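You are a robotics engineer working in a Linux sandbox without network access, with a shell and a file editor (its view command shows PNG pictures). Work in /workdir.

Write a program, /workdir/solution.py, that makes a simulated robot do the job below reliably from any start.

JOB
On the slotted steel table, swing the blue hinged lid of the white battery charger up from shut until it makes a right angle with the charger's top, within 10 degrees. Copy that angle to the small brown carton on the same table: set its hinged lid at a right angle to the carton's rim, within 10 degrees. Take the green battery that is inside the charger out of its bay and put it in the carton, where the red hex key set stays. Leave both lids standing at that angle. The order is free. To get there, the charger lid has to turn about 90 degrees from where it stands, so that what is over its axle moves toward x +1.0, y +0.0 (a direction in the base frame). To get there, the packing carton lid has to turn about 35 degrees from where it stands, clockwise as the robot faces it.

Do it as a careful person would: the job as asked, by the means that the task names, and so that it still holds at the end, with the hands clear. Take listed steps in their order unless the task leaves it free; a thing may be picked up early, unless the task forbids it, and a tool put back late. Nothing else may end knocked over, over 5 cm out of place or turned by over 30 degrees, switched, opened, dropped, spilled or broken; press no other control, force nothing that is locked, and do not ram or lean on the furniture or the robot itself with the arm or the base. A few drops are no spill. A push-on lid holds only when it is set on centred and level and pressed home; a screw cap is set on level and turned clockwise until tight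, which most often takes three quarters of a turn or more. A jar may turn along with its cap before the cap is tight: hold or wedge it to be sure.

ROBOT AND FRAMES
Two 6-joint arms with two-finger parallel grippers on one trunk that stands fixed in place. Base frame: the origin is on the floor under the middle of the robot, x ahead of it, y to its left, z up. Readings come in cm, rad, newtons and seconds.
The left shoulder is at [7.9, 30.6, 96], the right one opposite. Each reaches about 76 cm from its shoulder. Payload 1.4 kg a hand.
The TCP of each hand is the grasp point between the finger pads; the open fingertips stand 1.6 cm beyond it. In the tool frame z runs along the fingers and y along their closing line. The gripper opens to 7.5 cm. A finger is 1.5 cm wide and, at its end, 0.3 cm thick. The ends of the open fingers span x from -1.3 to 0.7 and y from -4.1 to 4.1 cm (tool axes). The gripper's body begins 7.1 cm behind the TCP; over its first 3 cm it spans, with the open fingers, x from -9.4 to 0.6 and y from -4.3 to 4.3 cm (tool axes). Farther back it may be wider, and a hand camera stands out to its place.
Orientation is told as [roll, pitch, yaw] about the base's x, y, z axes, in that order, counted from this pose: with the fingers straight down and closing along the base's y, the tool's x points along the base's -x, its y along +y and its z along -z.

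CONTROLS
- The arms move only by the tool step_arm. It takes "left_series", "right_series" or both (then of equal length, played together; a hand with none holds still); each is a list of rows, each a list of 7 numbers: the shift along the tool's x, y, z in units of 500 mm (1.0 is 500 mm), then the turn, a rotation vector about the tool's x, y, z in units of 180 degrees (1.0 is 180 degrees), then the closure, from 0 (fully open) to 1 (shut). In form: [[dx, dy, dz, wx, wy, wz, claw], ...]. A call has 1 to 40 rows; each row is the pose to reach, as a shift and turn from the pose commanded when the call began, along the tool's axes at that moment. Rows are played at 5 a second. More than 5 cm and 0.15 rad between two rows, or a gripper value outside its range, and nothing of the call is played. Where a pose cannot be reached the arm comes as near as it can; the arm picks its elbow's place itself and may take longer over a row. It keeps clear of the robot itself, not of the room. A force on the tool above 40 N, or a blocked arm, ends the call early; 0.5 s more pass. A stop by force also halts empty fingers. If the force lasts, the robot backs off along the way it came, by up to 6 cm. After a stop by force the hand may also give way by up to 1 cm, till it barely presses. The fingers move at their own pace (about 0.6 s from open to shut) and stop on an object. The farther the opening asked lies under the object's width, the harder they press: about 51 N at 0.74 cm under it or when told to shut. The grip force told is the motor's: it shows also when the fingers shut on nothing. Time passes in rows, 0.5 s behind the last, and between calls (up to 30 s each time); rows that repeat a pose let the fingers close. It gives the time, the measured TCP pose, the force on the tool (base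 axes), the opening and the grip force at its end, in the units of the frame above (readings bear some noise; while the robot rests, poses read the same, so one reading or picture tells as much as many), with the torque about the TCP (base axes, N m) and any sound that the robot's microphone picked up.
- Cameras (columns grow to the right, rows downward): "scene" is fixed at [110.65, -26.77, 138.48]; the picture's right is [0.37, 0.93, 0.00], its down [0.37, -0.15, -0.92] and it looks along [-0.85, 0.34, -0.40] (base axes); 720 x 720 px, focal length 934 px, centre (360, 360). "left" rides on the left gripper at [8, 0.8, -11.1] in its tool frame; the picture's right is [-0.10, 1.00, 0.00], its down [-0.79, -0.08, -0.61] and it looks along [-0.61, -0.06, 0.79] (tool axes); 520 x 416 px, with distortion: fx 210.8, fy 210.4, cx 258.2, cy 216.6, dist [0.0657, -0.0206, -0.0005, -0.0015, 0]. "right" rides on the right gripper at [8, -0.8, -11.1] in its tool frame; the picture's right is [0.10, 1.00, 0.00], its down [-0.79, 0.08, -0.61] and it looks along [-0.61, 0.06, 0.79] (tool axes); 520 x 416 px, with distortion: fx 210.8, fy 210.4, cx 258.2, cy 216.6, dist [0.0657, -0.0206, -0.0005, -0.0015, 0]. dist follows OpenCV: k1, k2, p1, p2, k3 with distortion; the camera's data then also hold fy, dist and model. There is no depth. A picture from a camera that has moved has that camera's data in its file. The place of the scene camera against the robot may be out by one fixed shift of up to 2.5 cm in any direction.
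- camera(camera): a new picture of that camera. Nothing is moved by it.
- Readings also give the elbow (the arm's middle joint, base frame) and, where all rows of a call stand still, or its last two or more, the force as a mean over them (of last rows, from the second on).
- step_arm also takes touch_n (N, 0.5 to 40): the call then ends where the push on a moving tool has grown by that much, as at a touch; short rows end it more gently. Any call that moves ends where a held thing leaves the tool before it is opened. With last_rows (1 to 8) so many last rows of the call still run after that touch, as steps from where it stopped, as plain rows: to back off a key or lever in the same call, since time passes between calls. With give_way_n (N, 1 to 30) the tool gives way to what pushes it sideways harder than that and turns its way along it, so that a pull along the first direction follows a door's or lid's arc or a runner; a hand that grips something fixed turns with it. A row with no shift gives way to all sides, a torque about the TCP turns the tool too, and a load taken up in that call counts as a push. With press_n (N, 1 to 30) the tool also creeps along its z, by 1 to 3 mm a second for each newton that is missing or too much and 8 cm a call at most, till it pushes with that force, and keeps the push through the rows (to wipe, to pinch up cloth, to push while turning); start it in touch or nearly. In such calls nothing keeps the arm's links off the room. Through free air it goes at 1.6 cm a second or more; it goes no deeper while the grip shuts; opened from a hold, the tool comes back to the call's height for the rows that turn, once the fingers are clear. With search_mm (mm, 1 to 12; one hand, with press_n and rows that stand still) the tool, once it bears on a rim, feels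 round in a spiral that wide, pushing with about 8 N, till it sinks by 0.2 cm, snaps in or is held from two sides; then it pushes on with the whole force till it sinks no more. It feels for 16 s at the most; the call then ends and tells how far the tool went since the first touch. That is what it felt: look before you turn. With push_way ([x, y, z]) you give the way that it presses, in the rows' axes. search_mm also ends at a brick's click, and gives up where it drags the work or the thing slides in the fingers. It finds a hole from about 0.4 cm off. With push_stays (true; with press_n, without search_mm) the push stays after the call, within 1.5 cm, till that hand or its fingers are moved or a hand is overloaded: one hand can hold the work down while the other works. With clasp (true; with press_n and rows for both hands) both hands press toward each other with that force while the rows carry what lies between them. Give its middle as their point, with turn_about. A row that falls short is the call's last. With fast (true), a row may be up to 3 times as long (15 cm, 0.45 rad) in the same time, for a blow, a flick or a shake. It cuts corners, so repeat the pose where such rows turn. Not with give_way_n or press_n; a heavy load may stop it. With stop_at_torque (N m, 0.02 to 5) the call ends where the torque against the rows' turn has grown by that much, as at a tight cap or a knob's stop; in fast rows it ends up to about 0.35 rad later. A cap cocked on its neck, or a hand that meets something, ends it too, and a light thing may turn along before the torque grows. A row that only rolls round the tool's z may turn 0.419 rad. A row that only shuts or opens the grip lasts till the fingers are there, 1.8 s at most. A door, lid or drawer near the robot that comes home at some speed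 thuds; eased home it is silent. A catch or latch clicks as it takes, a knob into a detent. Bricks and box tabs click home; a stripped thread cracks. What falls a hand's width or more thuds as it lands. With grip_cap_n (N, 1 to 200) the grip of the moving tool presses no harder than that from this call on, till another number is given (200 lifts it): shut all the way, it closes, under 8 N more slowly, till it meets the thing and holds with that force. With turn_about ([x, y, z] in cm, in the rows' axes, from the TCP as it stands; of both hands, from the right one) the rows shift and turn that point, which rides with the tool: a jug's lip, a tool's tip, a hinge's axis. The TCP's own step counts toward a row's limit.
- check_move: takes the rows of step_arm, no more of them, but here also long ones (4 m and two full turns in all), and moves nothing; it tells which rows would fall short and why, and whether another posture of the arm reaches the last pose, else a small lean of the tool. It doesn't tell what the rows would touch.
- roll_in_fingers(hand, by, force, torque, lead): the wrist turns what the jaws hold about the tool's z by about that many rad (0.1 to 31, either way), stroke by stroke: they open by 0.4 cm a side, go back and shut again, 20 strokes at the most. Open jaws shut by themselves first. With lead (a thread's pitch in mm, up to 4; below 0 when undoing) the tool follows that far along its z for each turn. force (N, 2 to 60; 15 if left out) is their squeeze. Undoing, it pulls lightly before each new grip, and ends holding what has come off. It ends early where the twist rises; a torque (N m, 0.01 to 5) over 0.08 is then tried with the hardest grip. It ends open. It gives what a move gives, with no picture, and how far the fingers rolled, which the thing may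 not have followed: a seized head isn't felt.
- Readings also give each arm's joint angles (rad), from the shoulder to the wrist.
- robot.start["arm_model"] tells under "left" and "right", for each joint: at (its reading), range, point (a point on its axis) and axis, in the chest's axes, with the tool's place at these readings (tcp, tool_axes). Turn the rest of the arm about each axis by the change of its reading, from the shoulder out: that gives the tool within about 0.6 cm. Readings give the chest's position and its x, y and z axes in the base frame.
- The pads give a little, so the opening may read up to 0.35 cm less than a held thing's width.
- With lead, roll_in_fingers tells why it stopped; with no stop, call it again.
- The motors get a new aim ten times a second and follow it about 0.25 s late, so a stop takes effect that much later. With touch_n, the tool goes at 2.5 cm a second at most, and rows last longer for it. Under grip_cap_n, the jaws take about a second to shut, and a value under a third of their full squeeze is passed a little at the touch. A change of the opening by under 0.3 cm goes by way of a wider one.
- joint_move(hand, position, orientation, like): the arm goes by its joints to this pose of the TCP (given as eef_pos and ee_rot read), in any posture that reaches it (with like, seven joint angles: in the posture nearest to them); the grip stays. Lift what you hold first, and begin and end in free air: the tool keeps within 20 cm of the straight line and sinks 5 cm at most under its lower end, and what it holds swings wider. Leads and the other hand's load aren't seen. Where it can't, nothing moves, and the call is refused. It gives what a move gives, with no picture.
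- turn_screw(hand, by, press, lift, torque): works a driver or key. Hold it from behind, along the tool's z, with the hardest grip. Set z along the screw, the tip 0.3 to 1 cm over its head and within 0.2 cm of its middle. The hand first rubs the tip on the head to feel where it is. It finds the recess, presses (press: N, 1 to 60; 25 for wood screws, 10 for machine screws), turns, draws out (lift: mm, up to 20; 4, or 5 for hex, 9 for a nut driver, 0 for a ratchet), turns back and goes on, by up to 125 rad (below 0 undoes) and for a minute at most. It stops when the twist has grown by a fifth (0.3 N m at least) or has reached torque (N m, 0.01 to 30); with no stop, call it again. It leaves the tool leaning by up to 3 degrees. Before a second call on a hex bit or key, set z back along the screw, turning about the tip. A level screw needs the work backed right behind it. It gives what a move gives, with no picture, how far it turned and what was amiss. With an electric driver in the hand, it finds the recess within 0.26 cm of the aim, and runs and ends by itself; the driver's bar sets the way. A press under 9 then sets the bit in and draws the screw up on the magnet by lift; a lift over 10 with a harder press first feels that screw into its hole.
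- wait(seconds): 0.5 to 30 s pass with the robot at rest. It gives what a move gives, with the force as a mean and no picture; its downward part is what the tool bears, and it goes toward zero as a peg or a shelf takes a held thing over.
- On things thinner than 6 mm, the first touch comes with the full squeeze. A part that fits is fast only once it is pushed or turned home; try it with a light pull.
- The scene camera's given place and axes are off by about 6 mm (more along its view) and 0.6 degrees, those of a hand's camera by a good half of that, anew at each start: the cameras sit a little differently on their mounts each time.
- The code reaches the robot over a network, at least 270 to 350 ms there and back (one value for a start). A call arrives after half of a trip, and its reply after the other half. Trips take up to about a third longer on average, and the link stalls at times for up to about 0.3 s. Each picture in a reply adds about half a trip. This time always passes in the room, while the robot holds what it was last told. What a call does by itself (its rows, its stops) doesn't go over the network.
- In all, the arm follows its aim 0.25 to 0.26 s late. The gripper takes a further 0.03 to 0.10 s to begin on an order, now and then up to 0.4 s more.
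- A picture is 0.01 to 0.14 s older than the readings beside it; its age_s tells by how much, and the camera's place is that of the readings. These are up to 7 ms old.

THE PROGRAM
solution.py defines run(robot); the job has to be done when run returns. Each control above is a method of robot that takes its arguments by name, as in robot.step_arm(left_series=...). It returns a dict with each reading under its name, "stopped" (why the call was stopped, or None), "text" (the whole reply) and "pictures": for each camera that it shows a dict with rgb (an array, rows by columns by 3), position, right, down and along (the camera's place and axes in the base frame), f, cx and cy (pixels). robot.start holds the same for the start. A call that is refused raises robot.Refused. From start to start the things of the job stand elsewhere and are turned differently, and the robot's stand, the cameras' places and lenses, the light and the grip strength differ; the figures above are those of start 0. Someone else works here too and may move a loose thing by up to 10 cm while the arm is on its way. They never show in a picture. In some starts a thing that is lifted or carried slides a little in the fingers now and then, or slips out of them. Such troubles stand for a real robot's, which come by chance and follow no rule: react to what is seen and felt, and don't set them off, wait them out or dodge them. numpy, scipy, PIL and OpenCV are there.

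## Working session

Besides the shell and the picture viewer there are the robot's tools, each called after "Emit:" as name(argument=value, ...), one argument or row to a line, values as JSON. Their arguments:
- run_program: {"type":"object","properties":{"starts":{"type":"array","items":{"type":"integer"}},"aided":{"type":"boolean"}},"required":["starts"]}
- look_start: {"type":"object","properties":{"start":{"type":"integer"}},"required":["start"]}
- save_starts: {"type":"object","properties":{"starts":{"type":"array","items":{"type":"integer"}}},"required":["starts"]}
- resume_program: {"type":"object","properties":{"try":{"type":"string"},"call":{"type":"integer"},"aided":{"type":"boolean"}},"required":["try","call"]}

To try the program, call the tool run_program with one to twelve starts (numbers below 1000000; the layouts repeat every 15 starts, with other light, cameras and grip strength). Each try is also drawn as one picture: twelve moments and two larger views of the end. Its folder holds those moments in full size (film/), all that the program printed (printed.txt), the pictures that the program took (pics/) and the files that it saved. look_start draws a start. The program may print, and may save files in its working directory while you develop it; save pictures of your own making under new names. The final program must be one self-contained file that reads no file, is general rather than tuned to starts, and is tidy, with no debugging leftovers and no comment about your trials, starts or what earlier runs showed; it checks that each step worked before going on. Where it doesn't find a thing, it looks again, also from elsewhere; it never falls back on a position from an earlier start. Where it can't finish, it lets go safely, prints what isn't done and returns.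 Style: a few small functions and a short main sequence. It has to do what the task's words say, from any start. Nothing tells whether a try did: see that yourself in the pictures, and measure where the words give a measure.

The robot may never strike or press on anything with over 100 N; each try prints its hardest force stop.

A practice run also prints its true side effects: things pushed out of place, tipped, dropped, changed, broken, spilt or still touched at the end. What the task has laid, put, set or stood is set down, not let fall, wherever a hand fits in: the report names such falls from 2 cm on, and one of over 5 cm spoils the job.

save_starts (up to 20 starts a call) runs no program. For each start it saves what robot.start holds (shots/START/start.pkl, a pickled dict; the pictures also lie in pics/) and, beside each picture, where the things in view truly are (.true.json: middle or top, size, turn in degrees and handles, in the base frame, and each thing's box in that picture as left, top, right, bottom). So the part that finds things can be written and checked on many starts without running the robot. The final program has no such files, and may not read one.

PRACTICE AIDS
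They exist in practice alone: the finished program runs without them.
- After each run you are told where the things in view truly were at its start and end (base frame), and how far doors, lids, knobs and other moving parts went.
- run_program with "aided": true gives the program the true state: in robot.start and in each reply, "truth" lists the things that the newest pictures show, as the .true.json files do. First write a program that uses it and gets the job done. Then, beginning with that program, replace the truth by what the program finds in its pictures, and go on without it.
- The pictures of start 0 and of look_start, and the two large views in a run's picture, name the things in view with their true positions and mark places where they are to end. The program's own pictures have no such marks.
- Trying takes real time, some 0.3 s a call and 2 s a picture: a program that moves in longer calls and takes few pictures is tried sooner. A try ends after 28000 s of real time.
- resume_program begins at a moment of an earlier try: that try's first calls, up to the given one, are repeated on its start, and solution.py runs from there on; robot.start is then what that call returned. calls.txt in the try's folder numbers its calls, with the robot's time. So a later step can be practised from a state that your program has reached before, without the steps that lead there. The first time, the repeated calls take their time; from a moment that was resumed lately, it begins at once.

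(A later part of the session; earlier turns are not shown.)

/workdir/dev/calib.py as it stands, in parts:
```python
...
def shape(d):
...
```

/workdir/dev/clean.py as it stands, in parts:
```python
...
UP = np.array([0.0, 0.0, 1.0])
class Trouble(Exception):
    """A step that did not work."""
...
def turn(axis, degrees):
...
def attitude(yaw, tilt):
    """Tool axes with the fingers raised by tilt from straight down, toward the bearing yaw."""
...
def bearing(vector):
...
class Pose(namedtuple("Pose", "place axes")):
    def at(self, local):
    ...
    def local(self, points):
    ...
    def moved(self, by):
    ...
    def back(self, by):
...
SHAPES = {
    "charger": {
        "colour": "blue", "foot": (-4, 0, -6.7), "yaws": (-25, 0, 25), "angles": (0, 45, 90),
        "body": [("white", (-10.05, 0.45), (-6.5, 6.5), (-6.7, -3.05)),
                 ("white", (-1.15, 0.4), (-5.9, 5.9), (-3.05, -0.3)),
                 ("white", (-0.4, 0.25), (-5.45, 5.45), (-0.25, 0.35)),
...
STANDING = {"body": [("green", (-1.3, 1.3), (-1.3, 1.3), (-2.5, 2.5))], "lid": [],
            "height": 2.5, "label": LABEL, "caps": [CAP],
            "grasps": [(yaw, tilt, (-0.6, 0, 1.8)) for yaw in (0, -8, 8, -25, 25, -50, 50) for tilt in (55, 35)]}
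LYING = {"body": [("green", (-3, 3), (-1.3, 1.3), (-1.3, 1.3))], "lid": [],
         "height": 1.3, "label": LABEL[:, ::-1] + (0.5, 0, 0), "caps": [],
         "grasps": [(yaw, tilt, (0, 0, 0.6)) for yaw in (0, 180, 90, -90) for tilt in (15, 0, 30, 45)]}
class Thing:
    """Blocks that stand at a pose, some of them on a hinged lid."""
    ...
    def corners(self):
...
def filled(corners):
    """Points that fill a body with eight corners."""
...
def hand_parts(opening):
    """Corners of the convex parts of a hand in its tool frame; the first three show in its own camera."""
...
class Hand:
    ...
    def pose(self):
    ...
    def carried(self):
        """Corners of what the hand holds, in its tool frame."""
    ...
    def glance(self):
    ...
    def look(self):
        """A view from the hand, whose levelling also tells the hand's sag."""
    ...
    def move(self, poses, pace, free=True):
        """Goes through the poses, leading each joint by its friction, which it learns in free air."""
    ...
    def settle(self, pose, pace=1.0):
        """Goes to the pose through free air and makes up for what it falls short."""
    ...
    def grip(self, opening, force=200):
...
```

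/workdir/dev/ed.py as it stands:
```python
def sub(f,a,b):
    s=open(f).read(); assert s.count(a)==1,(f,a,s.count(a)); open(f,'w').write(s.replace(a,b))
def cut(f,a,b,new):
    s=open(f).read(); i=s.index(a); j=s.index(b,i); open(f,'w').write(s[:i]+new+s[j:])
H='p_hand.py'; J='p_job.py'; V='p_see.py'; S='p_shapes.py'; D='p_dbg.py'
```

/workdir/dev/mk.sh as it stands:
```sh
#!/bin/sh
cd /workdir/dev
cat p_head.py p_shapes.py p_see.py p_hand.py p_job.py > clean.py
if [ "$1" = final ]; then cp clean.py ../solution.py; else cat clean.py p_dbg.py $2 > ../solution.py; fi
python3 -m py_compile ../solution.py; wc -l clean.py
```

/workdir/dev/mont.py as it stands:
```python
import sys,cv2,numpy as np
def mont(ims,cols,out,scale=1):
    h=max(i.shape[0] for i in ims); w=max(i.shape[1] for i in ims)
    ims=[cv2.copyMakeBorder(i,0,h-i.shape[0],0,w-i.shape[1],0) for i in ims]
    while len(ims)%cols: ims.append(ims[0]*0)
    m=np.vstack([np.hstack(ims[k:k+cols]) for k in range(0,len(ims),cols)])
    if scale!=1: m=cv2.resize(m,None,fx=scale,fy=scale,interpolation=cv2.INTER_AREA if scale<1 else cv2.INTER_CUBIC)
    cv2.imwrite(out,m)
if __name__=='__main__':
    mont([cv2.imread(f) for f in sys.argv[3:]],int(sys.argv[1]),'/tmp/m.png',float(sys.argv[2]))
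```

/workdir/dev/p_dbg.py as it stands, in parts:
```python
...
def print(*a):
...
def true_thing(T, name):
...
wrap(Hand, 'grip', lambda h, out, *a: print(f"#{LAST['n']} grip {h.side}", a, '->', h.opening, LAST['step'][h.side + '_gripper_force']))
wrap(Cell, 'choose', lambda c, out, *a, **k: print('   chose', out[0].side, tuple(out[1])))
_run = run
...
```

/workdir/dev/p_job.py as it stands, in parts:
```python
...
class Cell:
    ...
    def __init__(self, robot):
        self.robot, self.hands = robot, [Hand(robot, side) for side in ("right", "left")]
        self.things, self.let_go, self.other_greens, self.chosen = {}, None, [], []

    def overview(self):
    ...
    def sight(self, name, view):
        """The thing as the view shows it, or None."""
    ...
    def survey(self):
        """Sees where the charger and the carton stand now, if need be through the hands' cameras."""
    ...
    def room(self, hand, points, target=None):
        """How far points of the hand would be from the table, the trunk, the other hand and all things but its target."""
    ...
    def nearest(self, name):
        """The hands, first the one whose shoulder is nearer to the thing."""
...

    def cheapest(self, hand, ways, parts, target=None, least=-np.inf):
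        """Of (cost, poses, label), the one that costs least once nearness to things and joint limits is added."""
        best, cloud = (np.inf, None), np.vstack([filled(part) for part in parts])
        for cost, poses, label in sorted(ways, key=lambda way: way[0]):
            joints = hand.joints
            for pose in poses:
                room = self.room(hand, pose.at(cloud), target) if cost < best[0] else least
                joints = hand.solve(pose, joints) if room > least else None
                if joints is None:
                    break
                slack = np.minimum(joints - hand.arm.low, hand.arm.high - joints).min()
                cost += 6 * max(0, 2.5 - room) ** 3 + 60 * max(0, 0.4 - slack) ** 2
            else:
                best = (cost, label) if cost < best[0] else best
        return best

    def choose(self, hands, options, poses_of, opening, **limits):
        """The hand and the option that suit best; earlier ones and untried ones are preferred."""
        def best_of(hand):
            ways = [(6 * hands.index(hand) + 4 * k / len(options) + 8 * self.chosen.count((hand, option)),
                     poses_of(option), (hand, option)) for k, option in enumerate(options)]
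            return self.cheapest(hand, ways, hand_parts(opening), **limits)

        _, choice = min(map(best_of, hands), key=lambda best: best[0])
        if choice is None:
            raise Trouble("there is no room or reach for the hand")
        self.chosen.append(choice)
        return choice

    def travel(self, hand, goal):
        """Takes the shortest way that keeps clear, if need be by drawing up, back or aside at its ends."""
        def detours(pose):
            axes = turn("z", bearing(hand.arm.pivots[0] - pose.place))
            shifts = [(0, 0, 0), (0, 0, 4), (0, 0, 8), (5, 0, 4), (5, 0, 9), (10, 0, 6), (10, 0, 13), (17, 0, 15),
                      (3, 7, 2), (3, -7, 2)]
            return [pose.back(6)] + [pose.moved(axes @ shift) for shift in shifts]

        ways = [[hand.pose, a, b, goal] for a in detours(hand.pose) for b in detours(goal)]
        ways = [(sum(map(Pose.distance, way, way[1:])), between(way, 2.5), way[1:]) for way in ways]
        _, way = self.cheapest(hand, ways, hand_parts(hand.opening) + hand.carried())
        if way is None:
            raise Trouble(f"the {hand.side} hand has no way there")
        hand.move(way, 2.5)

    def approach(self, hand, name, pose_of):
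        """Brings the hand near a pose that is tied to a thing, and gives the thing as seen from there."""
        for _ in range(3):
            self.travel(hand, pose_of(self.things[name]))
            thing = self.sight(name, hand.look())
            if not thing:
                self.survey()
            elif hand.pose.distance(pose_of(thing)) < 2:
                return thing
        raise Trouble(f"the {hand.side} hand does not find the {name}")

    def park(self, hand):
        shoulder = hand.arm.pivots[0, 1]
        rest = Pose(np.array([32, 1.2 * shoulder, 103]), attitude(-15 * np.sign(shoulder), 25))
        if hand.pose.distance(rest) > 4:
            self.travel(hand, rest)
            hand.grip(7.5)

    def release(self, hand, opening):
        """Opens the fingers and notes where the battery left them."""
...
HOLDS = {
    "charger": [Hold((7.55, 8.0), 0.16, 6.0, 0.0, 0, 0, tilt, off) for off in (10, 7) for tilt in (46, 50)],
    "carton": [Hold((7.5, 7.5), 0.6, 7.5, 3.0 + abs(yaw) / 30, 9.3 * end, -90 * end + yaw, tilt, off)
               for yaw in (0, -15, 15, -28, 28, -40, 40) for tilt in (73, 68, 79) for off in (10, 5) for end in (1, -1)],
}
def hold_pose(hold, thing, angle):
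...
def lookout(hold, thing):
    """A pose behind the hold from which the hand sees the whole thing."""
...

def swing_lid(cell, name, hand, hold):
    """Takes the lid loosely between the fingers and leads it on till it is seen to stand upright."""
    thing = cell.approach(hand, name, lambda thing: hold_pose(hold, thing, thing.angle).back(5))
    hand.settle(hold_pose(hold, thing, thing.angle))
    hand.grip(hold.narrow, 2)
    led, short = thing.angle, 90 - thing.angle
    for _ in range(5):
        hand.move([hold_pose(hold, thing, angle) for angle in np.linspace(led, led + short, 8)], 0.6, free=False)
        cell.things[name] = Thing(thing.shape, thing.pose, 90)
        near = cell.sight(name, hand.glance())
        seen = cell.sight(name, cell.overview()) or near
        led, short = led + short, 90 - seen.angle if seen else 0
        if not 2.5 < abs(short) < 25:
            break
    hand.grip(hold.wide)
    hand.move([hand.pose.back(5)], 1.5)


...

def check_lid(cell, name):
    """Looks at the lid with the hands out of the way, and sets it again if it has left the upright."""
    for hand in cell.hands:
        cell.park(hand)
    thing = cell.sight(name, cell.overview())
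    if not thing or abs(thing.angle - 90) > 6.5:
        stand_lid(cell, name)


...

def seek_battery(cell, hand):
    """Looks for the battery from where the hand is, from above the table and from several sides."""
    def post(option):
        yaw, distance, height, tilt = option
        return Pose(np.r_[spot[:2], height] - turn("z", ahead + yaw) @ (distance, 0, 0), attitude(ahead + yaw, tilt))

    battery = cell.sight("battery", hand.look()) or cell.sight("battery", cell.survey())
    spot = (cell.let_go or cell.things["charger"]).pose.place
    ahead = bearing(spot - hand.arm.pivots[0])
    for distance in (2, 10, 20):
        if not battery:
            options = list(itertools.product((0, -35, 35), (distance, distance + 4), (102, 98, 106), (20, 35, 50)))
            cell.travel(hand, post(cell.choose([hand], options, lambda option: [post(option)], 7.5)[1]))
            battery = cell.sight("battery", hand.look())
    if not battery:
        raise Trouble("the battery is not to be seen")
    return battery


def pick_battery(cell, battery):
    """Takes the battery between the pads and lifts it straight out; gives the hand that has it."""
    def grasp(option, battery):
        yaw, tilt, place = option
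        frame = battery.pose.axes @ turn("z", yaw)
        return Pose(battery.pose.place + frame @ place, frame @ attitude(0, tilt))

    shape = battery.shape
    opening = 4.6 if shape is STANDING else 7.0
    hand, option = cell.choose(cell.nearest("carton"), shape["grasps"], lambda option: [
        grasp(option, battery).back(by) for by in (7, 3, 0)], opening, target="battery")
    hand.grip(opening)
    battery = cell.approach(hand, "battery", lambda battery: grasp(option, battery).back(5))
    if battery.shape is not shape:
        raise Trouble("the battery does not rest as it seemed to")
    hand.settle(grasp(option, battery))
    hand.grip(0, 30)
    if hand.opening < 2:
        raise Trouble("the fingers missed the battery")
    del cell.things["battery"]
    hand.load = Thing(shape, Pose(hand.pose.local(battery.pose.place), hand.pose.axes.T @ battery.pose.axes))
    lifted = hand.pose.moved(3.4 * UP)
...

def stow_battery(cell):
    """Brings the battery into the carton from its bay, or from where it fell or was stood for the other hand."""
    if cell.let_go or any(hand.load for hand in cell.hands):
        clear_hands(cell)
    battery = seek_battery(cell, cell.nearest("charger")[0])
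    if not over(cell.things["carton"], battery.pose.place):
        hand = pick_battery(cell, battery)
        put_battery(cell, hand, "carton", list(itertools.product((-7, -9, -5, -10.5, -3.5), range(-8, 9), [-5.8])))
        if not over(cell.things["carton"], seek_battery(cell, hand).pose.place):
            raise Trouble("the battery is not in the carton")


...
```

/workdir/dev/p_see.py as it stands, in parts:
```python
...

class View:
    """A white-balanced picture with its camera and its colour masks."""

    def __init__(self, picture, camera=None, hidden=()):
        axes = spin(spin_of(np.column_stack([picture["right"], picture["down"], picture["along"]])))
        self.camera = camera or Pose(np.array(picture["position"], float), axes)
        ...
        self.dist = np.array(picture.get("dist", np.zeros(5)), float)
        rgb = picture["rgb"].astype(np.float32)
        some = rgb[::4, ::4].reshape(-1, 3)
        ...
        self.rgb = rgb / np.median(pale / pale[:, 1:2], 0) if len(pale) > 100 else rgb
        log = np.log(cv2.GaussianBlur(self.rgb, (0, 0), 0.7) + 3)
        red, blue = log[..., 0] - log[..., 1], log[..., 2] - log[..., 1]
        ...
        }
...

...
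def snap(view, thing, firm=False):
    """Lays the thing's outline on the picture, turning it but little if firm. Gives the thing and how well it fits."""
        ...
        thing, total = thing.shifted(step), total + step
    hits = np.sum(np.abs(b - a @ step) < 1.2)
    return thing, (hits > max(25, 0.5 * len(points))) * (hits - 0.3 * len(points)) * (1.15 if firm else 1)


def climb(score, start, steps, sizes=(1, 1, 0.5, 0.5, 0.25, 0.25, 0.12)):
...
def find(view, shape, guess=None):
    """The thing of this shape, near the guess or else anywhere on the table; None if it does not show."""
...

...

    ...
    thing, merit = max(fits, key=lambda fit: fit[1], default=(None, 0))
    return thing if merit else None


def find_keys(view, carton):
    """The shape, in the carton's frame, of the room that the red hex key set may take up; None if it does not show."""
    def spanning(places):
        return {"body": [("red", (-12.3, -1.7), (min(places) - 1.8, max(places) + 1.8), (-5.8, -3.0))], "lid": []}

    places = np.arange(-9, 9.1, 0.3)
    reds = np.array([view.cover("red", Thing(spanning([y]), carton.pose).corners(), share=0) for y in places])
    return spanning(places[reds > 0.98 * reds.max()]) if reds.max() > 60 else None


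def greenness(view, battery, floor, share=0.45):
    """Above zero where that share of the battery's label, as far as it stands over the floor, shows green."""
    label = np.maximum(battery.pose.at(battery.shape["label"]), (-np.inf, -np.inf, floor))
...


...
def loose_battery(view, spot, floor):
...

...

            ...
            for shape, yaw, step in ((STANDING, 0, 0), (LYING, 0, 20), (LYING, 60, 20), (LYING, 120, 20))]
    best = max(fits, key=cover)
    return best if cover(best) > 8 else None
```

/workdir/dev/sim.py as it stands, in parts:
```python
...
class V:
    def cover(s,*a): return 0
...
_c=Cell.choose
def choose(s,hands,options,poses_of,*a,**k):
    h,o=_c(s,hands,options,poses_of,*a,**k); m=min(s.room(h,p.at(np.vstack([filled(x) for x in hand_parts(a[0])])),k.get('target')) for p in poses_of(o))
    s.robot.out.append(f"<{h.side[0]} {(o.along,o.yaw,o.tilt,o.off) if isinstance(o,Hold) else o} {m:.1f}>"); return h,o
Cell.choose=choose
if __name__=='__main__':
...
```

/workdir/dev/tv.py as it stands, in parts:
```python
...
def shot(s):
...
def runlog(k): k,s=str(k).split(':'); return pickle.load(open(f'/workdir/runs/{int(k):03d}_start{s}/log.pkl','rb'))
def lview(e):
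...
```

View /tmp/m1.png

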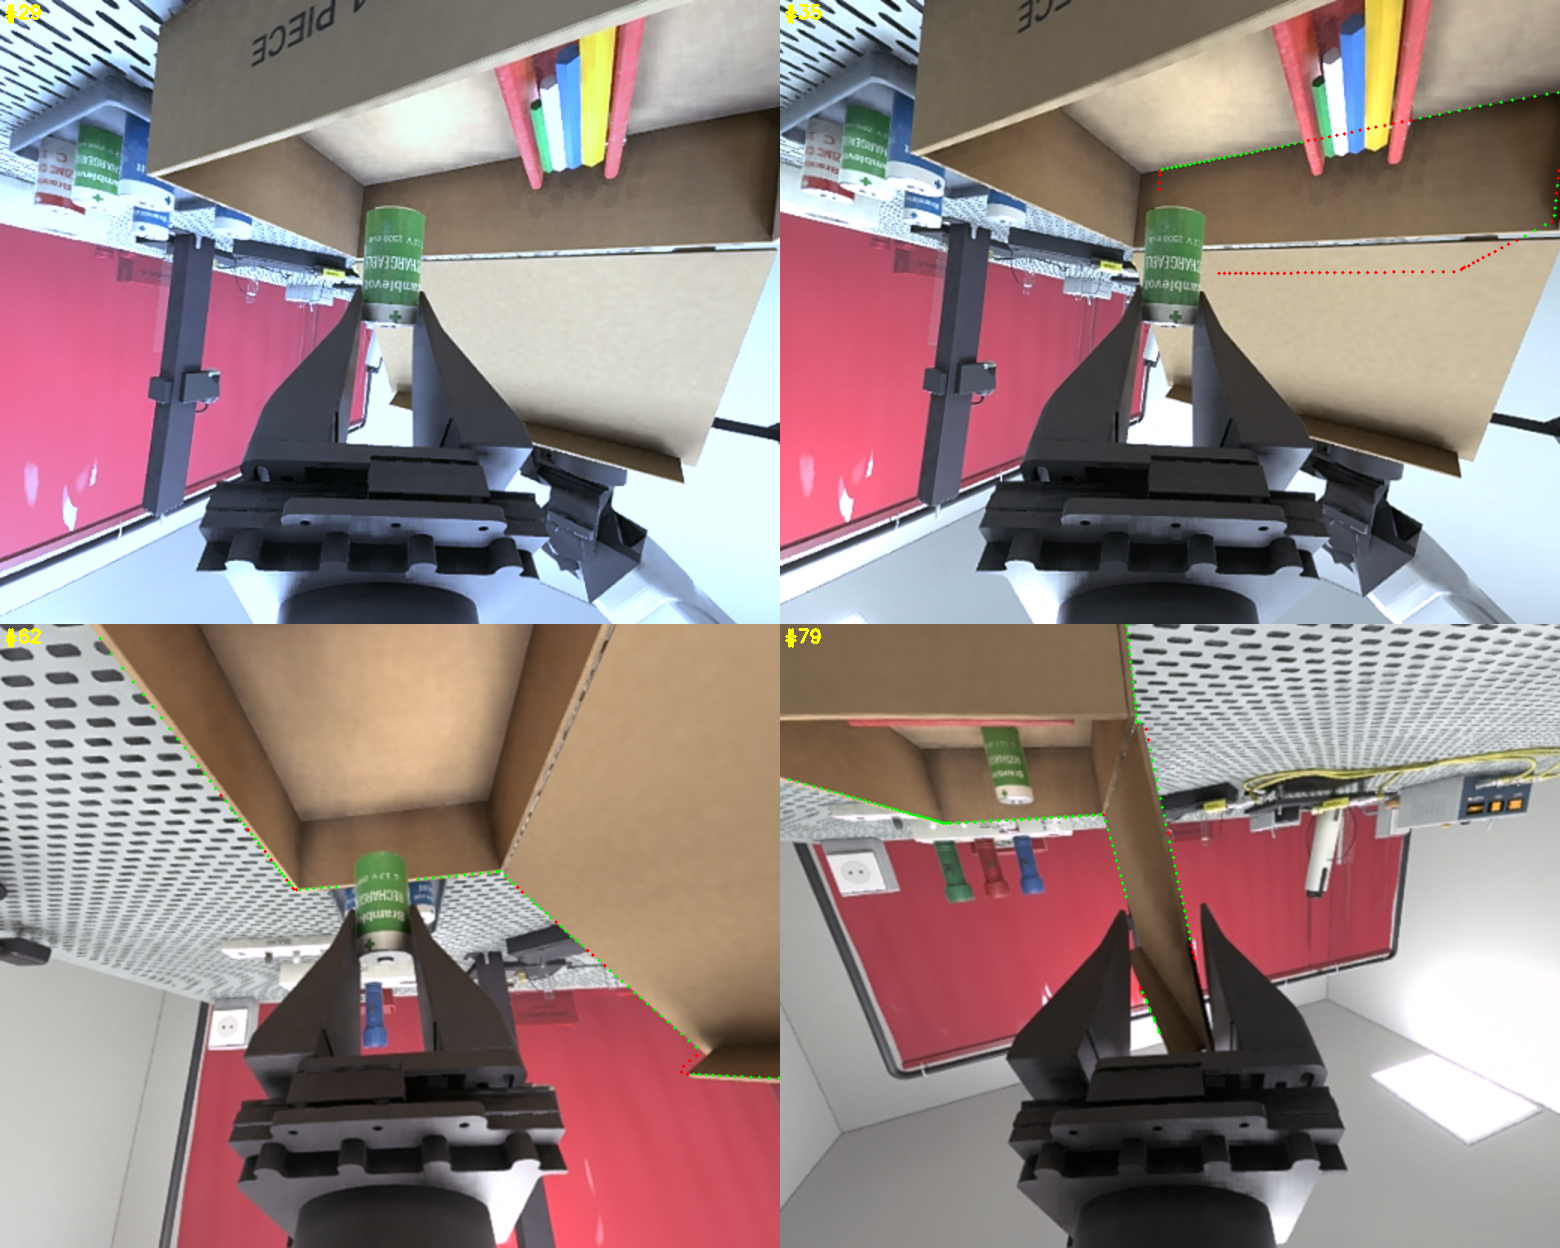

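View /tmp/m.png

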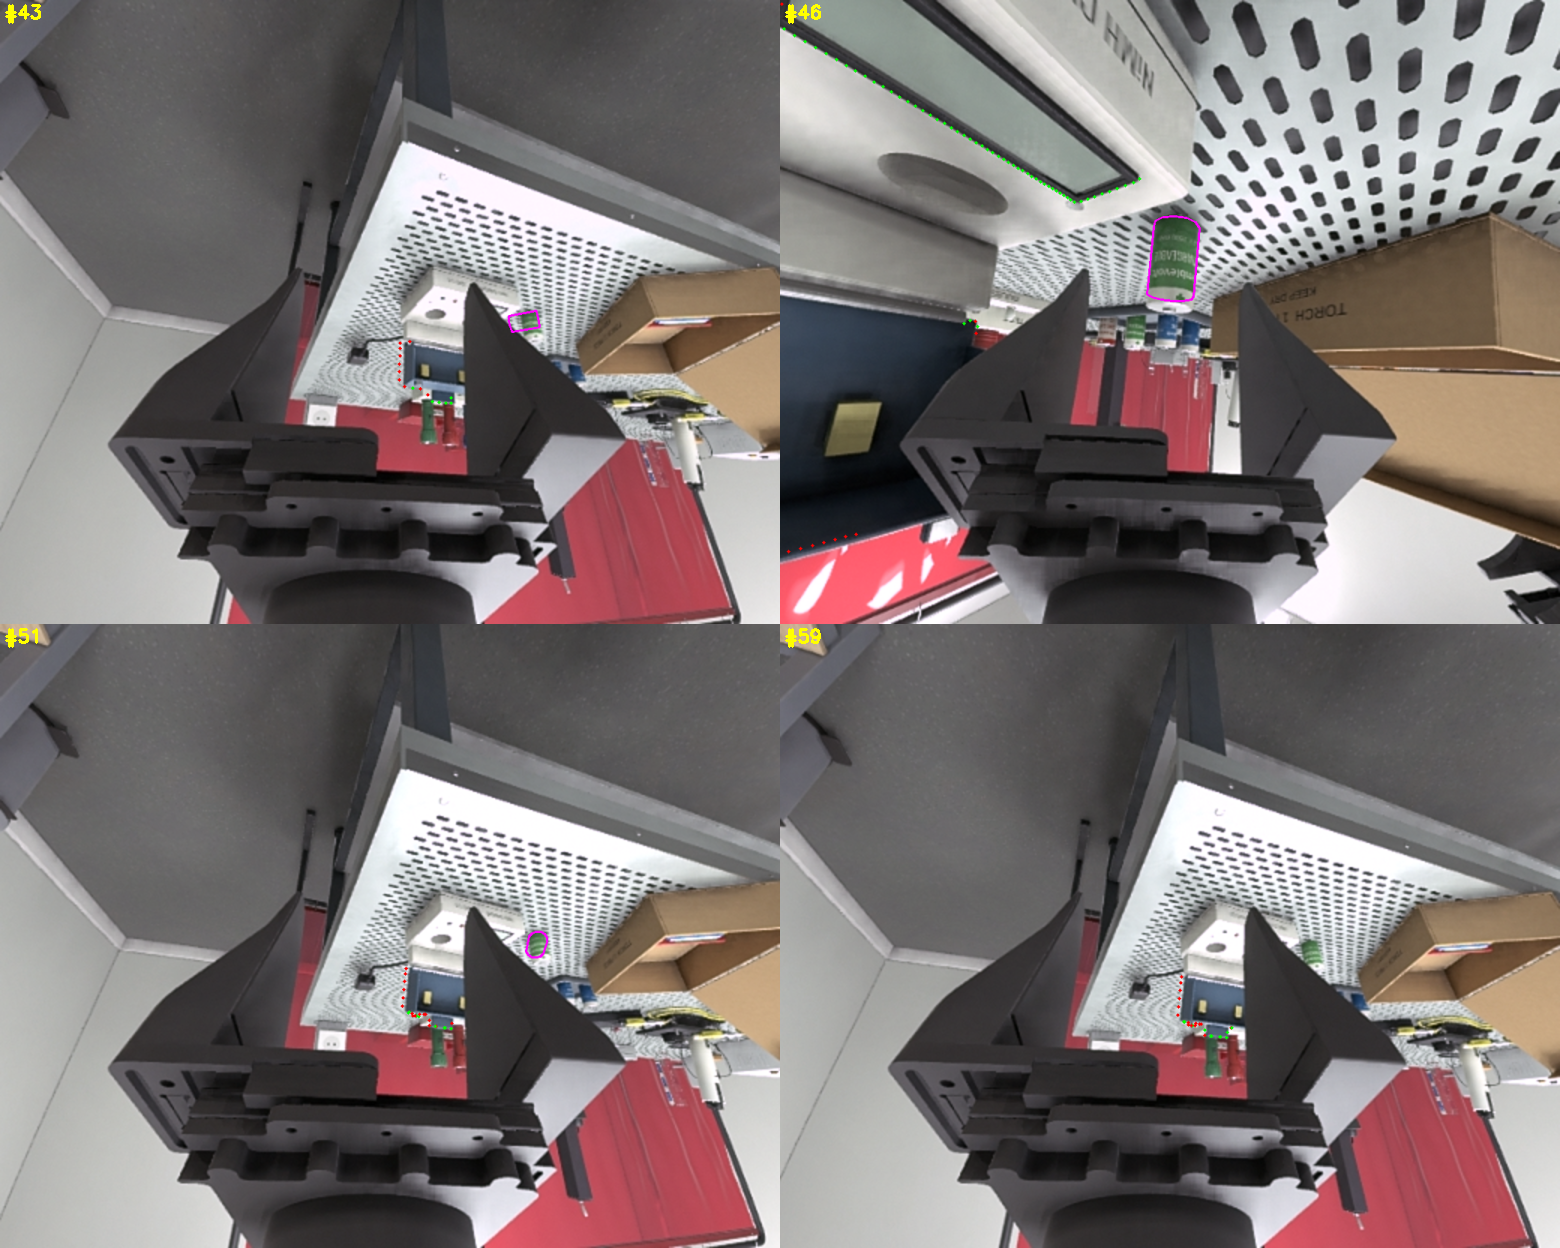

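```bash
cd /workdir/dev; cat > /tmp/q.py <<'E'
import sys; sys.path.insert(0,'/workdir/dev')
from tv import *
for k in sys.argv[1:]:
    L=runlog(k); out={}
    for e in L:
        rgb=e['pic']['rgb'].astype(np.float32); some=rgb[::4,::4].reshape(-1,3)
        pale=some[(some.min(1)>.65*some.max(1))&(some.max(1)<250)&(some.mean(1)>100)]
        g=np.log(np.median(pale/pale[:,1:2],0))[[0,2]]
        s=f"{e['n']}:{g[0]*100:.0f},{g[1]*100:.0f}"
        if e['cam']!='scene':
            f=rgb[310:350,190:330].reshape(-1,3).mean(0); f=np.log(f/f[1])[[0,2]]; s+=f"/{f[0]*100:.0f},{f[1]*100:.0f}"
        out.setdefault(e['cam'],[]).append(s)
    for c,v in out.items(): print(k,c,*v[:16])
E
python3 /tmp/q.py 14:122 14:120 14:126 14:131 11:107 11:116 10:0 10:3
```

```text
14:122 scene 1:-1,-16 14:-1,-16 27:-1,-16 30:-1,-16 33:-1,-16 39:-1,-16 60:-1,-16 70:-1,-16 80:-1,-16 83:-1,-16 90:-1,-16 91:-1,-16
14:122 right 4:-11,-11/12,-6 6:-11,-11/11,-6 8:-10,-11/-6,-6 13:-11,-11/-7,-7 18:-10,-11/9,-5 19:-11,-11/12,-6 22:-10,-11/-7,-8 29:7,-30/-2,-11 32:6,-30/-2,-11 35:0,-19/-2,-11 41:-11,-10/-7,-7 48:-9,-10/21,-5
14:122 left 51:-9,-11/-4,-7 53:-9,-11/-4,-7 62:-9,-11/-1,-8 67:-9,-11/-1,-9 73:-8,-11/10,-7 75:-8,-11/-4,-6 79:-8,-11/-2,-8 82:-8,-11/-2,-8 87:-9,-11/9,-7
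14:120 scene 1:-10,-10 13:-10,-10 16:-10,-10 30:-10,-10 34:-10,-10 60:-10,-10 70:-10,-10 82:-10,-10 93:-10,-10 96:-10,-10 103:-10,-10 104:-10,-10 116:-10,-10 119:-10,-10 126:-10,-10
14:120 right 4:-7,-9/3,-4 6:-7,-9/-2,-4 12:-7,-9/-3,-5 15:-7,-9/-3,-5 20:-7,-9/3,-4 21:-7,-9/3,-4 24:-7,-9/-3,-4 36:-7,-8/-2,-4 43:-7,-9/7,-4 46:-7,-9/1,-4 48:-7,-9/-4,-4 51:-7,-9/7,-4 54:-7,-8/3,-3 56:-7,-8/8,-4 59:-7,-9/7,-4 107:-7,-9/3,-4
14:120 left 63:-10,-11/-2,-9 72:-9,-11/-2,-9 74:-9,-11/-2,-10 79:-9,-11/-1,-10 85:-9,-11/14,-5 87:-8,-11/-5,-9 92:-8,-12/-3,-9 95:-8,-12/-3,-9 100:-9,-11/18,-4
14:126 scene 1:-15,-5 13:-15,-5 16:-15,-5 33:-15,-5 45:-16,-5 56:-16,-5 59:-16,-5 68:-16,-5 69:-16,-5
14:126 right 4:-3,-13/7,-6 6:-3,-13/1,-6 12:-3,-13/1,-7 15:-3,-13/1,-7 20:-3,-13/7,-6 22:-3,-13/7,-6 23:-3,-13/7,-6 26:-3,-13/2,-6 35:-4,-10/5,-8 40:-4,-10/4,-8
14:126 left 48:-6,-9/-4,-9 50:-5,-11/1,-10 55:-4,-11/1,-6 58:-4,-12/2,-7 63:-6,-9/-4,-9 65:-6,-8/-4,-9
14:131 scene 1:-5,-16 12:-5,-16 27:-5,-16 39:-5,-16 49:-5,-16 52:-5,-16 59:-5,-16 60:-5,-16
14:131 right 4:-7,-13/22,-8 6:-7,-13/-4,-11 11:-7,-13/-2,-11 16:-7,-13/23,-8 17:-7,-13/23,-8 20:-7,-13/-4,-10 29:-7,-13/1,-14 34:-7,-13/2,-15
14:131 left 42:-8,-14/-6,-12 44:-7,-14/-4,-12 48:-7,-14/-3,-11 51:-6,-15/-3,-11 56:-8,-13/-6,-12
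11:107 scene 1:-7,-17 8:-7,-16 46:-7,-16 60:-7,-16 70:-7,-16 75:-7,-16 86:-7,-17 104:-7,-16 105:-7,-16
11:107 right 2:-12,-11/-9,-10 11:-11,-13/15,-9 13:-11,-13/16,-8 15:-11,-14/-8,-10 22:-11,-14/16,-9 24:-11,-14/14,-9 33:-11,-14/16,-8 35:-11,-14/14,-9 49:-11,-14/15,-9 51:-11,-14/15,-9 52:-11,-14/15,-8 55:-11,-14/-8,-10 62:-10,-14/-2,-15 64:-11,-13/-5,-13 69:-10,-13/-4,-13 72:-10,-13/-6,-12
11:107 left 3:-11,-15/-7,-13 78:-9,-17/20,-11 80:-9,-17/-3,-7 89:-9,-17/22,-11 91:-10,-17/23,-11 93:-9,-17/-3,-8 101:-10,-17/23,-11
11:116 scene 1:-9,-9 24:-9,-9 36:-9,-9 50:-9,-9 64:-9,-10 79:-9,-10 80:-9,-10
11:116 right 4:-4,-12/7,-9 6:-4,-13/2,-9 14:-4,-13/6,-9 15:-4,-13/7,-9 18:-4,-13/2,-9 26:-4,-12/3,-9 31:-4,-12/3,-8
11:116 left 39:-8,-12/-5,-9 41:-8,-12/-4,-9 53:-8,-12/-5,-9 55:-7,-12/-4,-9 67:-8,-12/-6,-9 69:-7,-12/-3,-10 76:-9,-12/-6,-9
10:0 scene 1:-11,-7 35:-11,-7 49:-11,-7 63:-11,-7 64:-11,-7
10:0 right 4:-10,-10/36,-4 6:-10,-11/-8,-10 13:-10,-11/37,-4 15:-10,-11/36,-4 24:-10,-11/35,-4 25:-10,-11/36,-4 28:-10,-11/-4,-7 37:0,-14/1,-13 42:-5,-11/-1,-10 47:-9,-11/-6,-9
10:0 left 52:-2,-15/6,-10 54:-1,-15/4,-9 61:-2,-14/8,-9
10:3 scene 1:-10,-11 29:-10,-11 39:-10,-11 53:-10,-11 54:-10,-11
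10:3 right 4:-12,-11/12,-3 6:-12,-11/-10,-6 8:-11,-11/-10,-7 16:-11,-11/12,-3 18:-11,-10/11,-3 19:-11,-10/10,-3 22:-12,-10/-10,-4 31:-1,-13/-6,-7 36:-6,-12/-6,-7
10:3 left 42:-15,-6/-7,1 44:-14,-8/-9,0 51:-15,-6/-13,-1
```

```bash
cd /workdir/dev; cat > /tmp/q.py <<'E'
import sys; sys.path.insert(0,'/workdir/dev')
from tv import *
def old(rgb):
    some=rgb[::4,::4].reshape(-1,3).astype(np.float32)
    pale=some[(some.min(1)>.65*some.max(1))&(some.max(1)<250)&(some.mean(1)>100)]
    return np.log(np.median(pale/pale[:,1:2],0))[[0,2]]
def new(rgb):
    some=rgb[::4,::4].reshape(-1,3).astype(np.float32)
    pale=some[(some.min(1)>.65*some.max(1))&(some.max(1)<250)&(some.mean(1)>100)]
    t=pale/pale[:,1:2]; white=np.array([.93,1,.9])
    for reach in (.2,.1,.06):
        near=t[norm(t-white,axis=1)<reach]
        white=np.median(near,0) if len(near)>50 else white
    return np.log(white)[[0,2]]
for k in sys.argv[1:]:
    L=runlog(k); out={}
    for e in L: out.setdefault(e['cam'],[]).append(np.r_[old(e['pic']['rgb']),new(e['pic']['rgb'])])
    print(k,*[f"{c[0]} {(100*np.median(v,0)).round().astype(int)} spread {(100*np.ptp(v,axis=0)).round().astype(int)}" for c,v in out.items()])
R=[]
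for s in list(range(35))+list(range(200,220)):
    st,T=shot(s); R+=[np.r_[old(st['pictures'][c]['rgb']),new(st['pictures'][c]['rgb'])] for c in ('scene','left','right')]
R=np.array(R); print(R.min(0),R.max(0),np.abs(R[:,:2]-R[:,2:]).max(0))
E
python3 /tmp/q.py 14:122 14:120 14:126 14:131 11:107 11:116 11:105 11:111 10:0 10:3 10:2 10:6
```

```text
14:122 s [ -1 -16  -1 -16] spread [0 0 0 0] r [-10 -11 -10 -11] spread [17 20  2  2] l [ -9 -11  -9 -11] spread [1 1 2 1]
14:120 s [-10 -10 -10 -10] spread [0 0 0 0] r [-7 -9 -7 -9] spread [1 1 1 1] l [ -9 -11  -9 -11] spread [3 1 3 1]
14:126 s [-16  -5 -16  -5] spread [0 0 0 0] r [ -3 -13  -3 -13] spread [1 3 2 3] l [ -5 -10  -6 -10] spread [2 3 2 4]
14:131 s [ -5 -16  -5 -16] spread [0 0 0 0] r [ -7 -13  -7 -13] spread [0 1 0 1] l [ -7 -14  -7 -14] spread [2 1 2 1]
11:107 s [ -7 -16  -7 -16] spread [0 1 0 0] r [-11 -14 -11 -14] spread [2 3 2 3] l [ -9 -17  -9 -17] spread [2 2 2 2]
11:116 s [ -9  -9  -9 -10] spread [0 0 0 0] r [ -4 -13  -4 -13] spread [0 1 1 1] l [ -8 -12  -8 -12] spread [2 0 3 1]
11:105 s [ -1 -16  -1 -16] spread [0 0 0 0] r [-8 -9 -8 -9] spread [1 2 1 1]
11:111 s [ -5 -17  -5 -17] spread [0 0 0 0] r [ -9 -13  -9 -13] spread [0 1 0 1] l [ -5 -16  -6 -16] spread [1 1 2 1]
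10:0 s [-11  -7 -11  -7] spread [0 0 0 0] r [-10 -11 -10 -11] spread [10  4  1  2] l [ -2 -15  -2 -15] spread [0 0 0 0]
10:3 s [-10 -11 -10 -11] spread [0 0 0 0] r [-11 -11 -12 -10] spread [10  2  1  2] l [-15  -6 -15  -6] spread [0 1 1 2]
10:2 s [ -7 -12  -7 -12] spread [0 0 0 0] r [ -3 -14  -3 -14] spread [1 1 1 1] l [ -3 -15  -3 -15] spread [0 0 0 0]
10:6 s [ -6 -14  -6 -14] spread [0 0 0 0] r [ -9 -13  -9 -13] spread [1 1 0 1] l [ -4 -14  -4 -14] spread [0 1 1 1]
[-0.19 -0.22 -0.19 -0.22] [ 0.02 -0.    0.02 -0.01] [0.01 0.01]
```

```bash
cd /workdir/dev; cp p_job.py old/p_job_v3.py; python3 - <<'E'
from ed import *
sub(V,'''class View:
    """A white-balanced picture with its camera and its colour masks."""
''','''def balanced(rgb):
    """The picture with the commonest pale tint, that of the steel and the walls, made neutral."""
    some = rgb[::4, ::4].reshape(-1, 3)
    some = some[(some.min(1) > 80) & (some.max(1) < 250)]
    tints, white = some / some[:, 1:2], np.array([0.93, 1, 0.9])
    for reach in (0.2, 0.1, 0.06):
        white = np.median([white, *tints[norm(tints - white, axis=1) < reach]], 0)
    return (rgb / white).astype(np.float32)


class View:
    """A picture with its camera and its colour masks."""
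''')
cut(V,'        rgb = picture["rgb"].astype','        log = np.log(cv2.Gauss','        self.rgb = balanced(picture["rgb"])\n')
sub(V,"    return thing if merit else None","    return thing if merit else None")
sub(V,'''    hits = np.sum(np.abs(b - a @ step) < 1.2)
    return thing, (hits > max(25, 0.5 * len(points))) * (hits - 0.3 * len(points)) * (1.15 if firm else 1)
''','''    hits = np.sum(np.abs(b - a @ step) < 1.2)
    sound = hits > max(25, 0.5 * len(points)) and -10 < thing.angle < 140 and abs(total[2]) < 2.5
    return thing, sound * (hits - 0.3 * len(points)) * (1.15 if firm else 1)
''')
cut(V,"def find_keys","def greenness",'''def find_keys(view, carton):
    """The red hex key set, which lies across the carton, as a shape in its frame; None if too little of it shows."""
    def lying_at(y):
        return {"body": [("red", (-12.3, -1.7), (y - 2, y + 2), (-5.8, -3.0))], "lid": []}

    places = np.arange(-9, 9.1, 0.3)
    reds = np.array([view.cover("red", Thing(lying_at(y), carton.pose).corners(), share=0) for y in places])
    likely = places[reds >= 0.98 * reds.max()]
    return lying_at(likely.mean()) if reds.max() > 60 and np.ptp(likely) < 2 else None


''')
sub(V,'''    best = max(fits, key=cover)
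''','''    best = max(fits, key=lambda battery: cover(battery) * (1.15 if battery.shape is STANDING else 1))
''')
sub(S,'''"height": 2.5, "label"''','''"height": 2.5, "opening": 4.6, "label"''')
sub(S,'''"height": 1.3, "label"''','''"height": 1.3, "opening": 7.0, "label"''')
cut(J,"    def choose","    def travel",'''    def choose(self, hands, opening, ways, **limits):
        """The hand and the key of the way that suit best; earlier ones and untried ones are preferred."""
        def best_of(hand):
            priced = [(6 * hands.index(hand) + 4 * k / len(ways) + 8 * self.tried.count((hand, key)), ways[key], (hand, key))
                      for k, key in enumerate(ways)]
            return self.cheapest(hand, priced, hand_parts(opening), **limits)

        _, choice = min(map(best_of, hands), key=lambda best: best[0])
        if choice is None:
            raise Trouble("there is no room or reach for the hand")
        return choice

''')
sub(J,"self.other_greens, self.chosen =","self.other_greens, self.tried =")
sub(J,"target=None, least=-np.inf):","target=None, least=0.0):")
sub(J,"hand_parts(hand.opening) + hand.carried())","hand_parts(hand.opening) + hand.carried(), least=-np.inf)")
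cut(J,"    def approach","    def park",'''    def approach(self, name, hands, plan, **limits):
        """Takes a hand to the start of the best way to work on a thing, planning anew till it is seen where thought.

        The plan gives, for a thing, the fingers' opening and the poses of each way. Gives the hand and its way's key.
        """
        for _ in range(4):
            opening, ways = plan(self.things[name])
            hand, key = self.choose(hands, opening, ways, **limits)
            if not hand.load and abs(hand.opening - opening) > 0.3:
                hand.grip(opening)
            self.tried.append((hand, key))
            self.travel(hand, ways[key][0])
            thing = self.sight(name, hand.look())
            if not thing:
                self.survey()
            elif (poses := plan(thing)[1].get(key)) and hand.pose.distance(poses[0]) < 2:
                return hand, key
            else:
                self.tried.pop()
        raise Trouble(f"the {hand.side} hand does not find the {name}")

''')
cut(J,"def swing_lid","def check_lid",'''def lid_way(hold, thing):
    return [hold_pose(hold, thing, angle).back(by) for angle in (thing.angle, 90) for by in (5, 0)]


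def swing_lid(cell, name, hand, hold):
    """Takes the lid loosely between the fingers and leads it on till it is seen to stand upright."""
    cell.approach(name, [hand], lambda thing: (hold.wide, {hold: lid_way(hold, thing)}), target=name)
    thing = cell.things[name]
    hand.settle(hold_pose(hold, thing, thing.angle))
    hand.grip(hold.narrow, 2)
    led, short = thing.angle, 90 - thing.angle
    for _ in range(5):
        hand.move([hold_pose(hold, thing, angle) for angle in np.linspace(led, led + short, 8)], 0.6, free=False)
        cell.things[name] = Thing(thing.shape, thing.pose, 90)
        seen = cell.sight(name, hand.glance()) or cell.sight(name, cell.overview())
        led, short = led + short, 90 - seen.angle if seen else 0
        if not 2 < abs(short) < 25:
            break
    hand.grip(hold.wide)
    hand.move([hand.pose.back(5)], 1.5)


def stand_lid(cell, name):
    """Swings the lid till it is seen to stand upright with the fingers off it."""
    def plan(thing):
        return holds[0].wide, {hold: [lookout(hold, thing), *lid_way(hold, thing)] for hold in holds}

    cell.survey()
    hands, holds = cell.nearest(name), HOLDS[name]
    for _ in range(3):
        hand, hold = cell.approach(name, hands, plan, target=name)
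        if abs(cell.things[name].angle - 90) < 4.5:
            return
        swing_lid(cell, name, hand, hold)
        hands, holds = [hand], [hold]
    raise Trouble(f"the {name}'s lid does not stay upright")


''')
cut(J,"def seek_battery","def stow_battery",'''def seek_battery(cell, hand):
    """Looks for the battery from where the hand is, from above the table and from several sides."""
    def post(yaw, distance, height, tilt):
        return Pose(np.r_[spot[:2], height] - turn("z", ahead + yaw) @ (distance, 0, 0), attitude(ahead + yaw, tilt))

    battery = cell.sight("battery", hand.look()) or cell.sight("battery", cell.survey())
    spot = (cell.let_go or cell.things["charger"]).pose.place
    ahead = bearing(spot - hand.arm.pivots[0])
    for distance in (2, 10, 20):
        if not battery:
            keys = itertools.product((0, -35, 35), (distance, distance + 4), (102, 98, 106), (20, 35, 50))
            cell.travel(hand, post(*cell.choose([hand], 7.5, {key: [post(*key)] for key in keys})[1]))
            battery = cell.sight("battery", hand.look())
    if not battery:
        raise Trouble("the battery is not to be seen")
    return battery


def pick_battery(cell):
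    """Takes the battery between the pads and lifts it straight out; gives the hand that has it."""
    def grasp(battery, yaw, tilt, place):
        frame = battery.pose.axes @ turn("z", yaw)
        return Pose(battery.pose.place + frame @ place, frame @ attitude(0, tilt))

    def plan(battery):
        ways = {key: [grasp(battery, *key).back(by) for by in (5, 2.5, 0)] for key in battery.shape["grasps"]}
        return battery.shape["opening"], ways

    hand, key = cell.approach("battery", cell.nearest("carton"), plan, target="battery")
    battery = cell.things.pop("battery")
    hand.settle(grasp(battery, *key))
    hand.grip(0, 30)
    if hand.opening < 2:
        raise Trouble("the fingers missed the battery")
    hand.load = Thing(battery.shape, Pose(hand.pose.local(battery.pose.place), hand.pose.axes.T @ battery.pose.axes))
    lifted = hand.pose.moved(3.4 * UP)
    hand.move([lifted], 0.7, free=False)
    hand.move([lifted.back(4)], 1.5)
    return hand


def put_battery(cell, hand, name, spots):
    """Sets the battery down on the best of the spots, which are given in the frame of a thing."""
    def resting(thing, dip, yaw, spot):
        axes = attitude(bearing(thing.pose.at(spots[0]) - hand.arm.pivots[0]) + yaw, tilt - dip)
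        middle, lowest = axes @ hand.load.pose.place, (hand.carried()[0] @ axes[2]).min()
        return Pose(thing.pose.at(spot) - np.r_[middle[:2], lowest], axes)

    def plan(thing):
        free = [spot for spot in spots if cell.room(hand, thing.pose.at([spot]) + 3.5 * UP) > 2.9]
        keys = itertools.product((0, 7, 13), (0, -15, 15, -30, 30, -45, 45, -60, 60), free)
        return hand.opening + 1.8, {key: [resting(thing, *key).moved(by * UP) for by in (8, 3, 0)] for key in keys}

    cell.survey()
    tilt = np.degrees(np.arccos(min(1, -hand.load.pose.axes[2, 2])))
    _, key = cell.approach(name, [hand], plan, least=0.8)
    goal = resting(cell.things[name], *key)
    hand.move([goal.moved(0.8 * UP)], 1.0)
    hand.move([goal.moved(-0.15 * UP)], 0.3, free=False)
    cell.release(hand, hand.opening + 1.8)
    hand.move([goal.moved(7.5 * UP)], 1.2)


''')
sub(J,"hand = pick_battery(cell, battery)","hand = pick_battery(cell)")
sub(D,"print('   chose', out[0].side, tuple(out[1]))","print('   chose', out[0].side, str(tuple(out[1])[-4:]).replace('np.float64', ''))")
cut('sim.py',"def choose(s,hands","Cell.choose=choose",'''def choose(s,hands,opening,ways,**k):
    h,o=_c(s,hands,opening,ways,**k); m=min(s.room(h,p.at(np.vstack([filled(x) for x in hand_parts(opening)])),k.get('target')) for p in ways[o])
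    if len(ways)>1: s.robot.out.append(f"<{h.side[0]} {(o.along,o.yaw,o.tilt,o.off) if isinstance(o,Hold) else o} {m:.1f}>")
    return h,o
''')
E
./mk.sh dev; python3 sim.py 0 0 | sed 's/np.float64//g' | cut -c1-4,43-320
```

```text
931 clean.py
0  <r (0, 55, (-0.6, 0, 1.8)) 0.4> r2.6 stow_battery: there is no room or reach for the hand l2.0 <r (7, 0, (-4, (14.0), -6.7)) 2.7> r2.9 r2.8 <l (-50, 35, (-0.6, 0, 1.8)) 2.4> l2.7 <l (0, 45, (-7, -7, -5.8)) 2.2> l3.0 l2.1 <l (9.3, -90, 68, 5) 3.1> l2.2 l2.3 l4.1 l1.6 minx 10 42s
1  <r (0, 55, (-0.6, 0, 1.8)) 0.4> r2.6 <r (7, 30, (-5, -4, -5.8)) 2.7> r2.9 r5.5 l1.9 <l (9.3, -75, 68, 5) 3.7> l3.9 l3.0 l3.7 l2.4 minx 11 13s
2  <r (0, 55, (-0.6, 0, 1.8)) 0.4> r2.6 <r (0, 15, (-7, -2, -5.8)) 0.9> r3.2 r6.5 l2.2 <l (9.3, -75, 68, 10) 5.7> l5.5 l3.5 l3.9 l5.7 minx 13 27s
3  <r (0, 55, (-0.6, 0, 1.8)) 0.4> r2.6 <r (7, 15, (-7, -3, -5.8)) 1.5> r3.2 r6.9 l1.8 <l (9.3, -90, 73, 10) 4.1> l7.6 l3.8 l4.2 l8.2 minx 16 23s
4  <r (0, 55, (-0.6, 0, 1.8)) 0.4> r2.6 <r (7, 15, (-7, -3, -5.8)) 1.6> r2.8 r5.4 l1.8 <l (9.3, -90, 73, 10) 4.1> l7.6 l3.8 l4.2 l8.2 minx 16 21s
5  <r (0, 55, (-0.6, 0, 1.8)) 0.4> r2.6 <r (7, 0, (-5, -4, -5.8)) 2.7> r2.7 r5.5 l1.9 <l (9.3, -75, 73, 10) 5.5> l9.0 l3.7 l4.0 l8.1 minx 16 13s
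6  <r (0, 55, (-0.6, 0, 1.8)) 0.4> r2.6 <r (7, 0, (-5, -4, -5.8)) 2.4> r2.5 r5.5 l1.9 <l (9.3, -62, 73, 10) 6.0> l9.0 l3.7 l3.8 l8.1 minx 16 13s
7  <r (0, 55, (-0.6, 0, 1.8)) 0.4> r2.6 <r (7, 0, (-5, -5, -5.8)) 2.5> r2.4 r5.5 l2.0 <l (9.3, -75, 73, 10) 5.5> l9.0 l3.7 l4.0 l8.1 minx 16 12s
8  <r (0, 55, (-0.6, 0, 1.8)) 0.4> r2.6 <r (0, 15, (-7, -2, -5.8)) 0.9> r1.9 r3.9 l2.6 <l (9.3, -90, 68, 10) 5.3> l7.6 l3.6 l4.1 l7.9 minx 16 23s
9  <r (0, 55, (-0.6, 0, 1.8)) 0.4> r2.6 <r (13, 30, (-7, -5, -5.8)) 2.1> r2.5 r5.5 l1.9 <r (9.3, -90, 68, 10) 5.3> r7.7 r3.6 r4.1 r7.4 minx 16 17s
10  <r (0, 55, (-0.6, 0, 1.8)) 0.4> r2.6 <r (0, 15, (-5, -3, -5.8)) 1.5> r3.2 r6.8 l1.8 <l (9.3, -90, 73, 10) 4.1> l7.6 l3.8 l4.2 l8.2 minx 16 24s
11  <r (0, 55, (-0.6, 0, 1.8)) 0.4> r2.6 <r (7, -15, (-5, -4, -5.8)) 2.4> r2.5 r5.4 l2.0 <l (9.3, -62, 68, 10) 7.3> l9.0 l3.5 l3.7 l8.1 minx 16 13s
12  <r (0, 55, (-0.6, 0, 1.8)) 0.4> r2.6 <r (7, 15, (-5, -5, -5.8)) 2.6> r1.8 r5.5 l-0.1 <l (9.3, -90, 68, 10) 5.3> l5.3 l3.6 l4.1 l5.3 minx 12 15s
13  <r (0, 55, (-0.6, 0, 1.8)) 0.4> r2.6 <r (7, 15, (-5, -5, -5.8)) 2.3> r3.0 r5.5 l1.9 <l (9.3, -90, 68, 10) 5.3> l6.1 l3.6 l4.1 l6.1 minx 13 12s
14  <r (0, 55, (-0.6, 0, 1.8)) 0.4> r2.6 <r (7, 15, (-5, -4, -5.8)) 2.4> r2.7 r5.5 l2.4 <l (9.3, -90, 73, 10) 4.1> l7.6 l3.8 l4.2 l8.2 minx 16 14s
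```

```bash
cd /workdir/dev; cat > t10.py <<'E'
"""refit all logged hand views with the present code"""
from tv import *
for k in sys.argv[1:]:
    L=runlog(k); last={}; out=[]
    for e in L:
        v=lview(e)
        if e['cam']!='scene':
            for n in SHAPES:
                T=e['truth'] and true_thing(e['truth'],n)
                if n in last and T and (any(f[0]==n for f in e['fits']) and 'battery' not in e or not e['fits']):
                    th=find(v,SHAPES[n],Thing(SHAPES[n],last[n].pose,T.angle+4))
                    out.append(f"{e['n']}{n[:2]}:"+(f"{th.angle-T.angle:.1f}/{snap(v,th)[1]:.0f}" if th else 'NONE'))
        for (n,p,a) in e['fits']:
            if a<140: last[n]=Thing(SHAPES[n],Pose(*p),a)
    print(k,*out)
E
python3 t10.py 14:122 10:0 10:3 11:107
```

```text
14:122 4ch:-1.1/64 6ch:-0.9/70 8ch:2.2/53 13ch:0.1/50 18ch:-1.2/52 29ch:NONE 29ca:NONE 32ch:NONE 32ca:NONE 35ca:NONE 41ch:-5.6/57 62ca:-0.4/60 73ca:-0.7/108 75ca:-0.5/111 79ca:-0.6/105 82ca:-0.9/95 87ca:-0.3/120
10:0 4ch:-0.7/69 6ch:0.8/54 13ch:-0.9/48 15ch:0.3/53 24ch:-0.6/49 37ca:-0.9/66 52ca:-0.7/110 54ca:-0.3/114 61ca:-0.1/118
10:3 4ch:-0.8/69 6ch:0.5/53 8ch:0.3/48 16ch:-0.7/47 18ch:-0.2/48 31ca:-0.8/68 42ca:-0.9/120 44ca:-0.7/102 51ca:-0.4/129
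11:107 11ch:0.1/83 13ch:-0.7/68 15ch:1.0/53 22ch:-0.4/49 24ch:0.6/51 33ch:-0.5/51 35ch:0.3/51 49ch:-0.6/57 51ch:-0.1/50 62ca:-3.0/49 64ca:-0.4/116 69ch:NONE 78ca:-0.7/123 80ca:-0.2/123 89ca:-0.6/163 91ca:-0.5/120 93ca:-0.1/132 101ca:0.0/160
```

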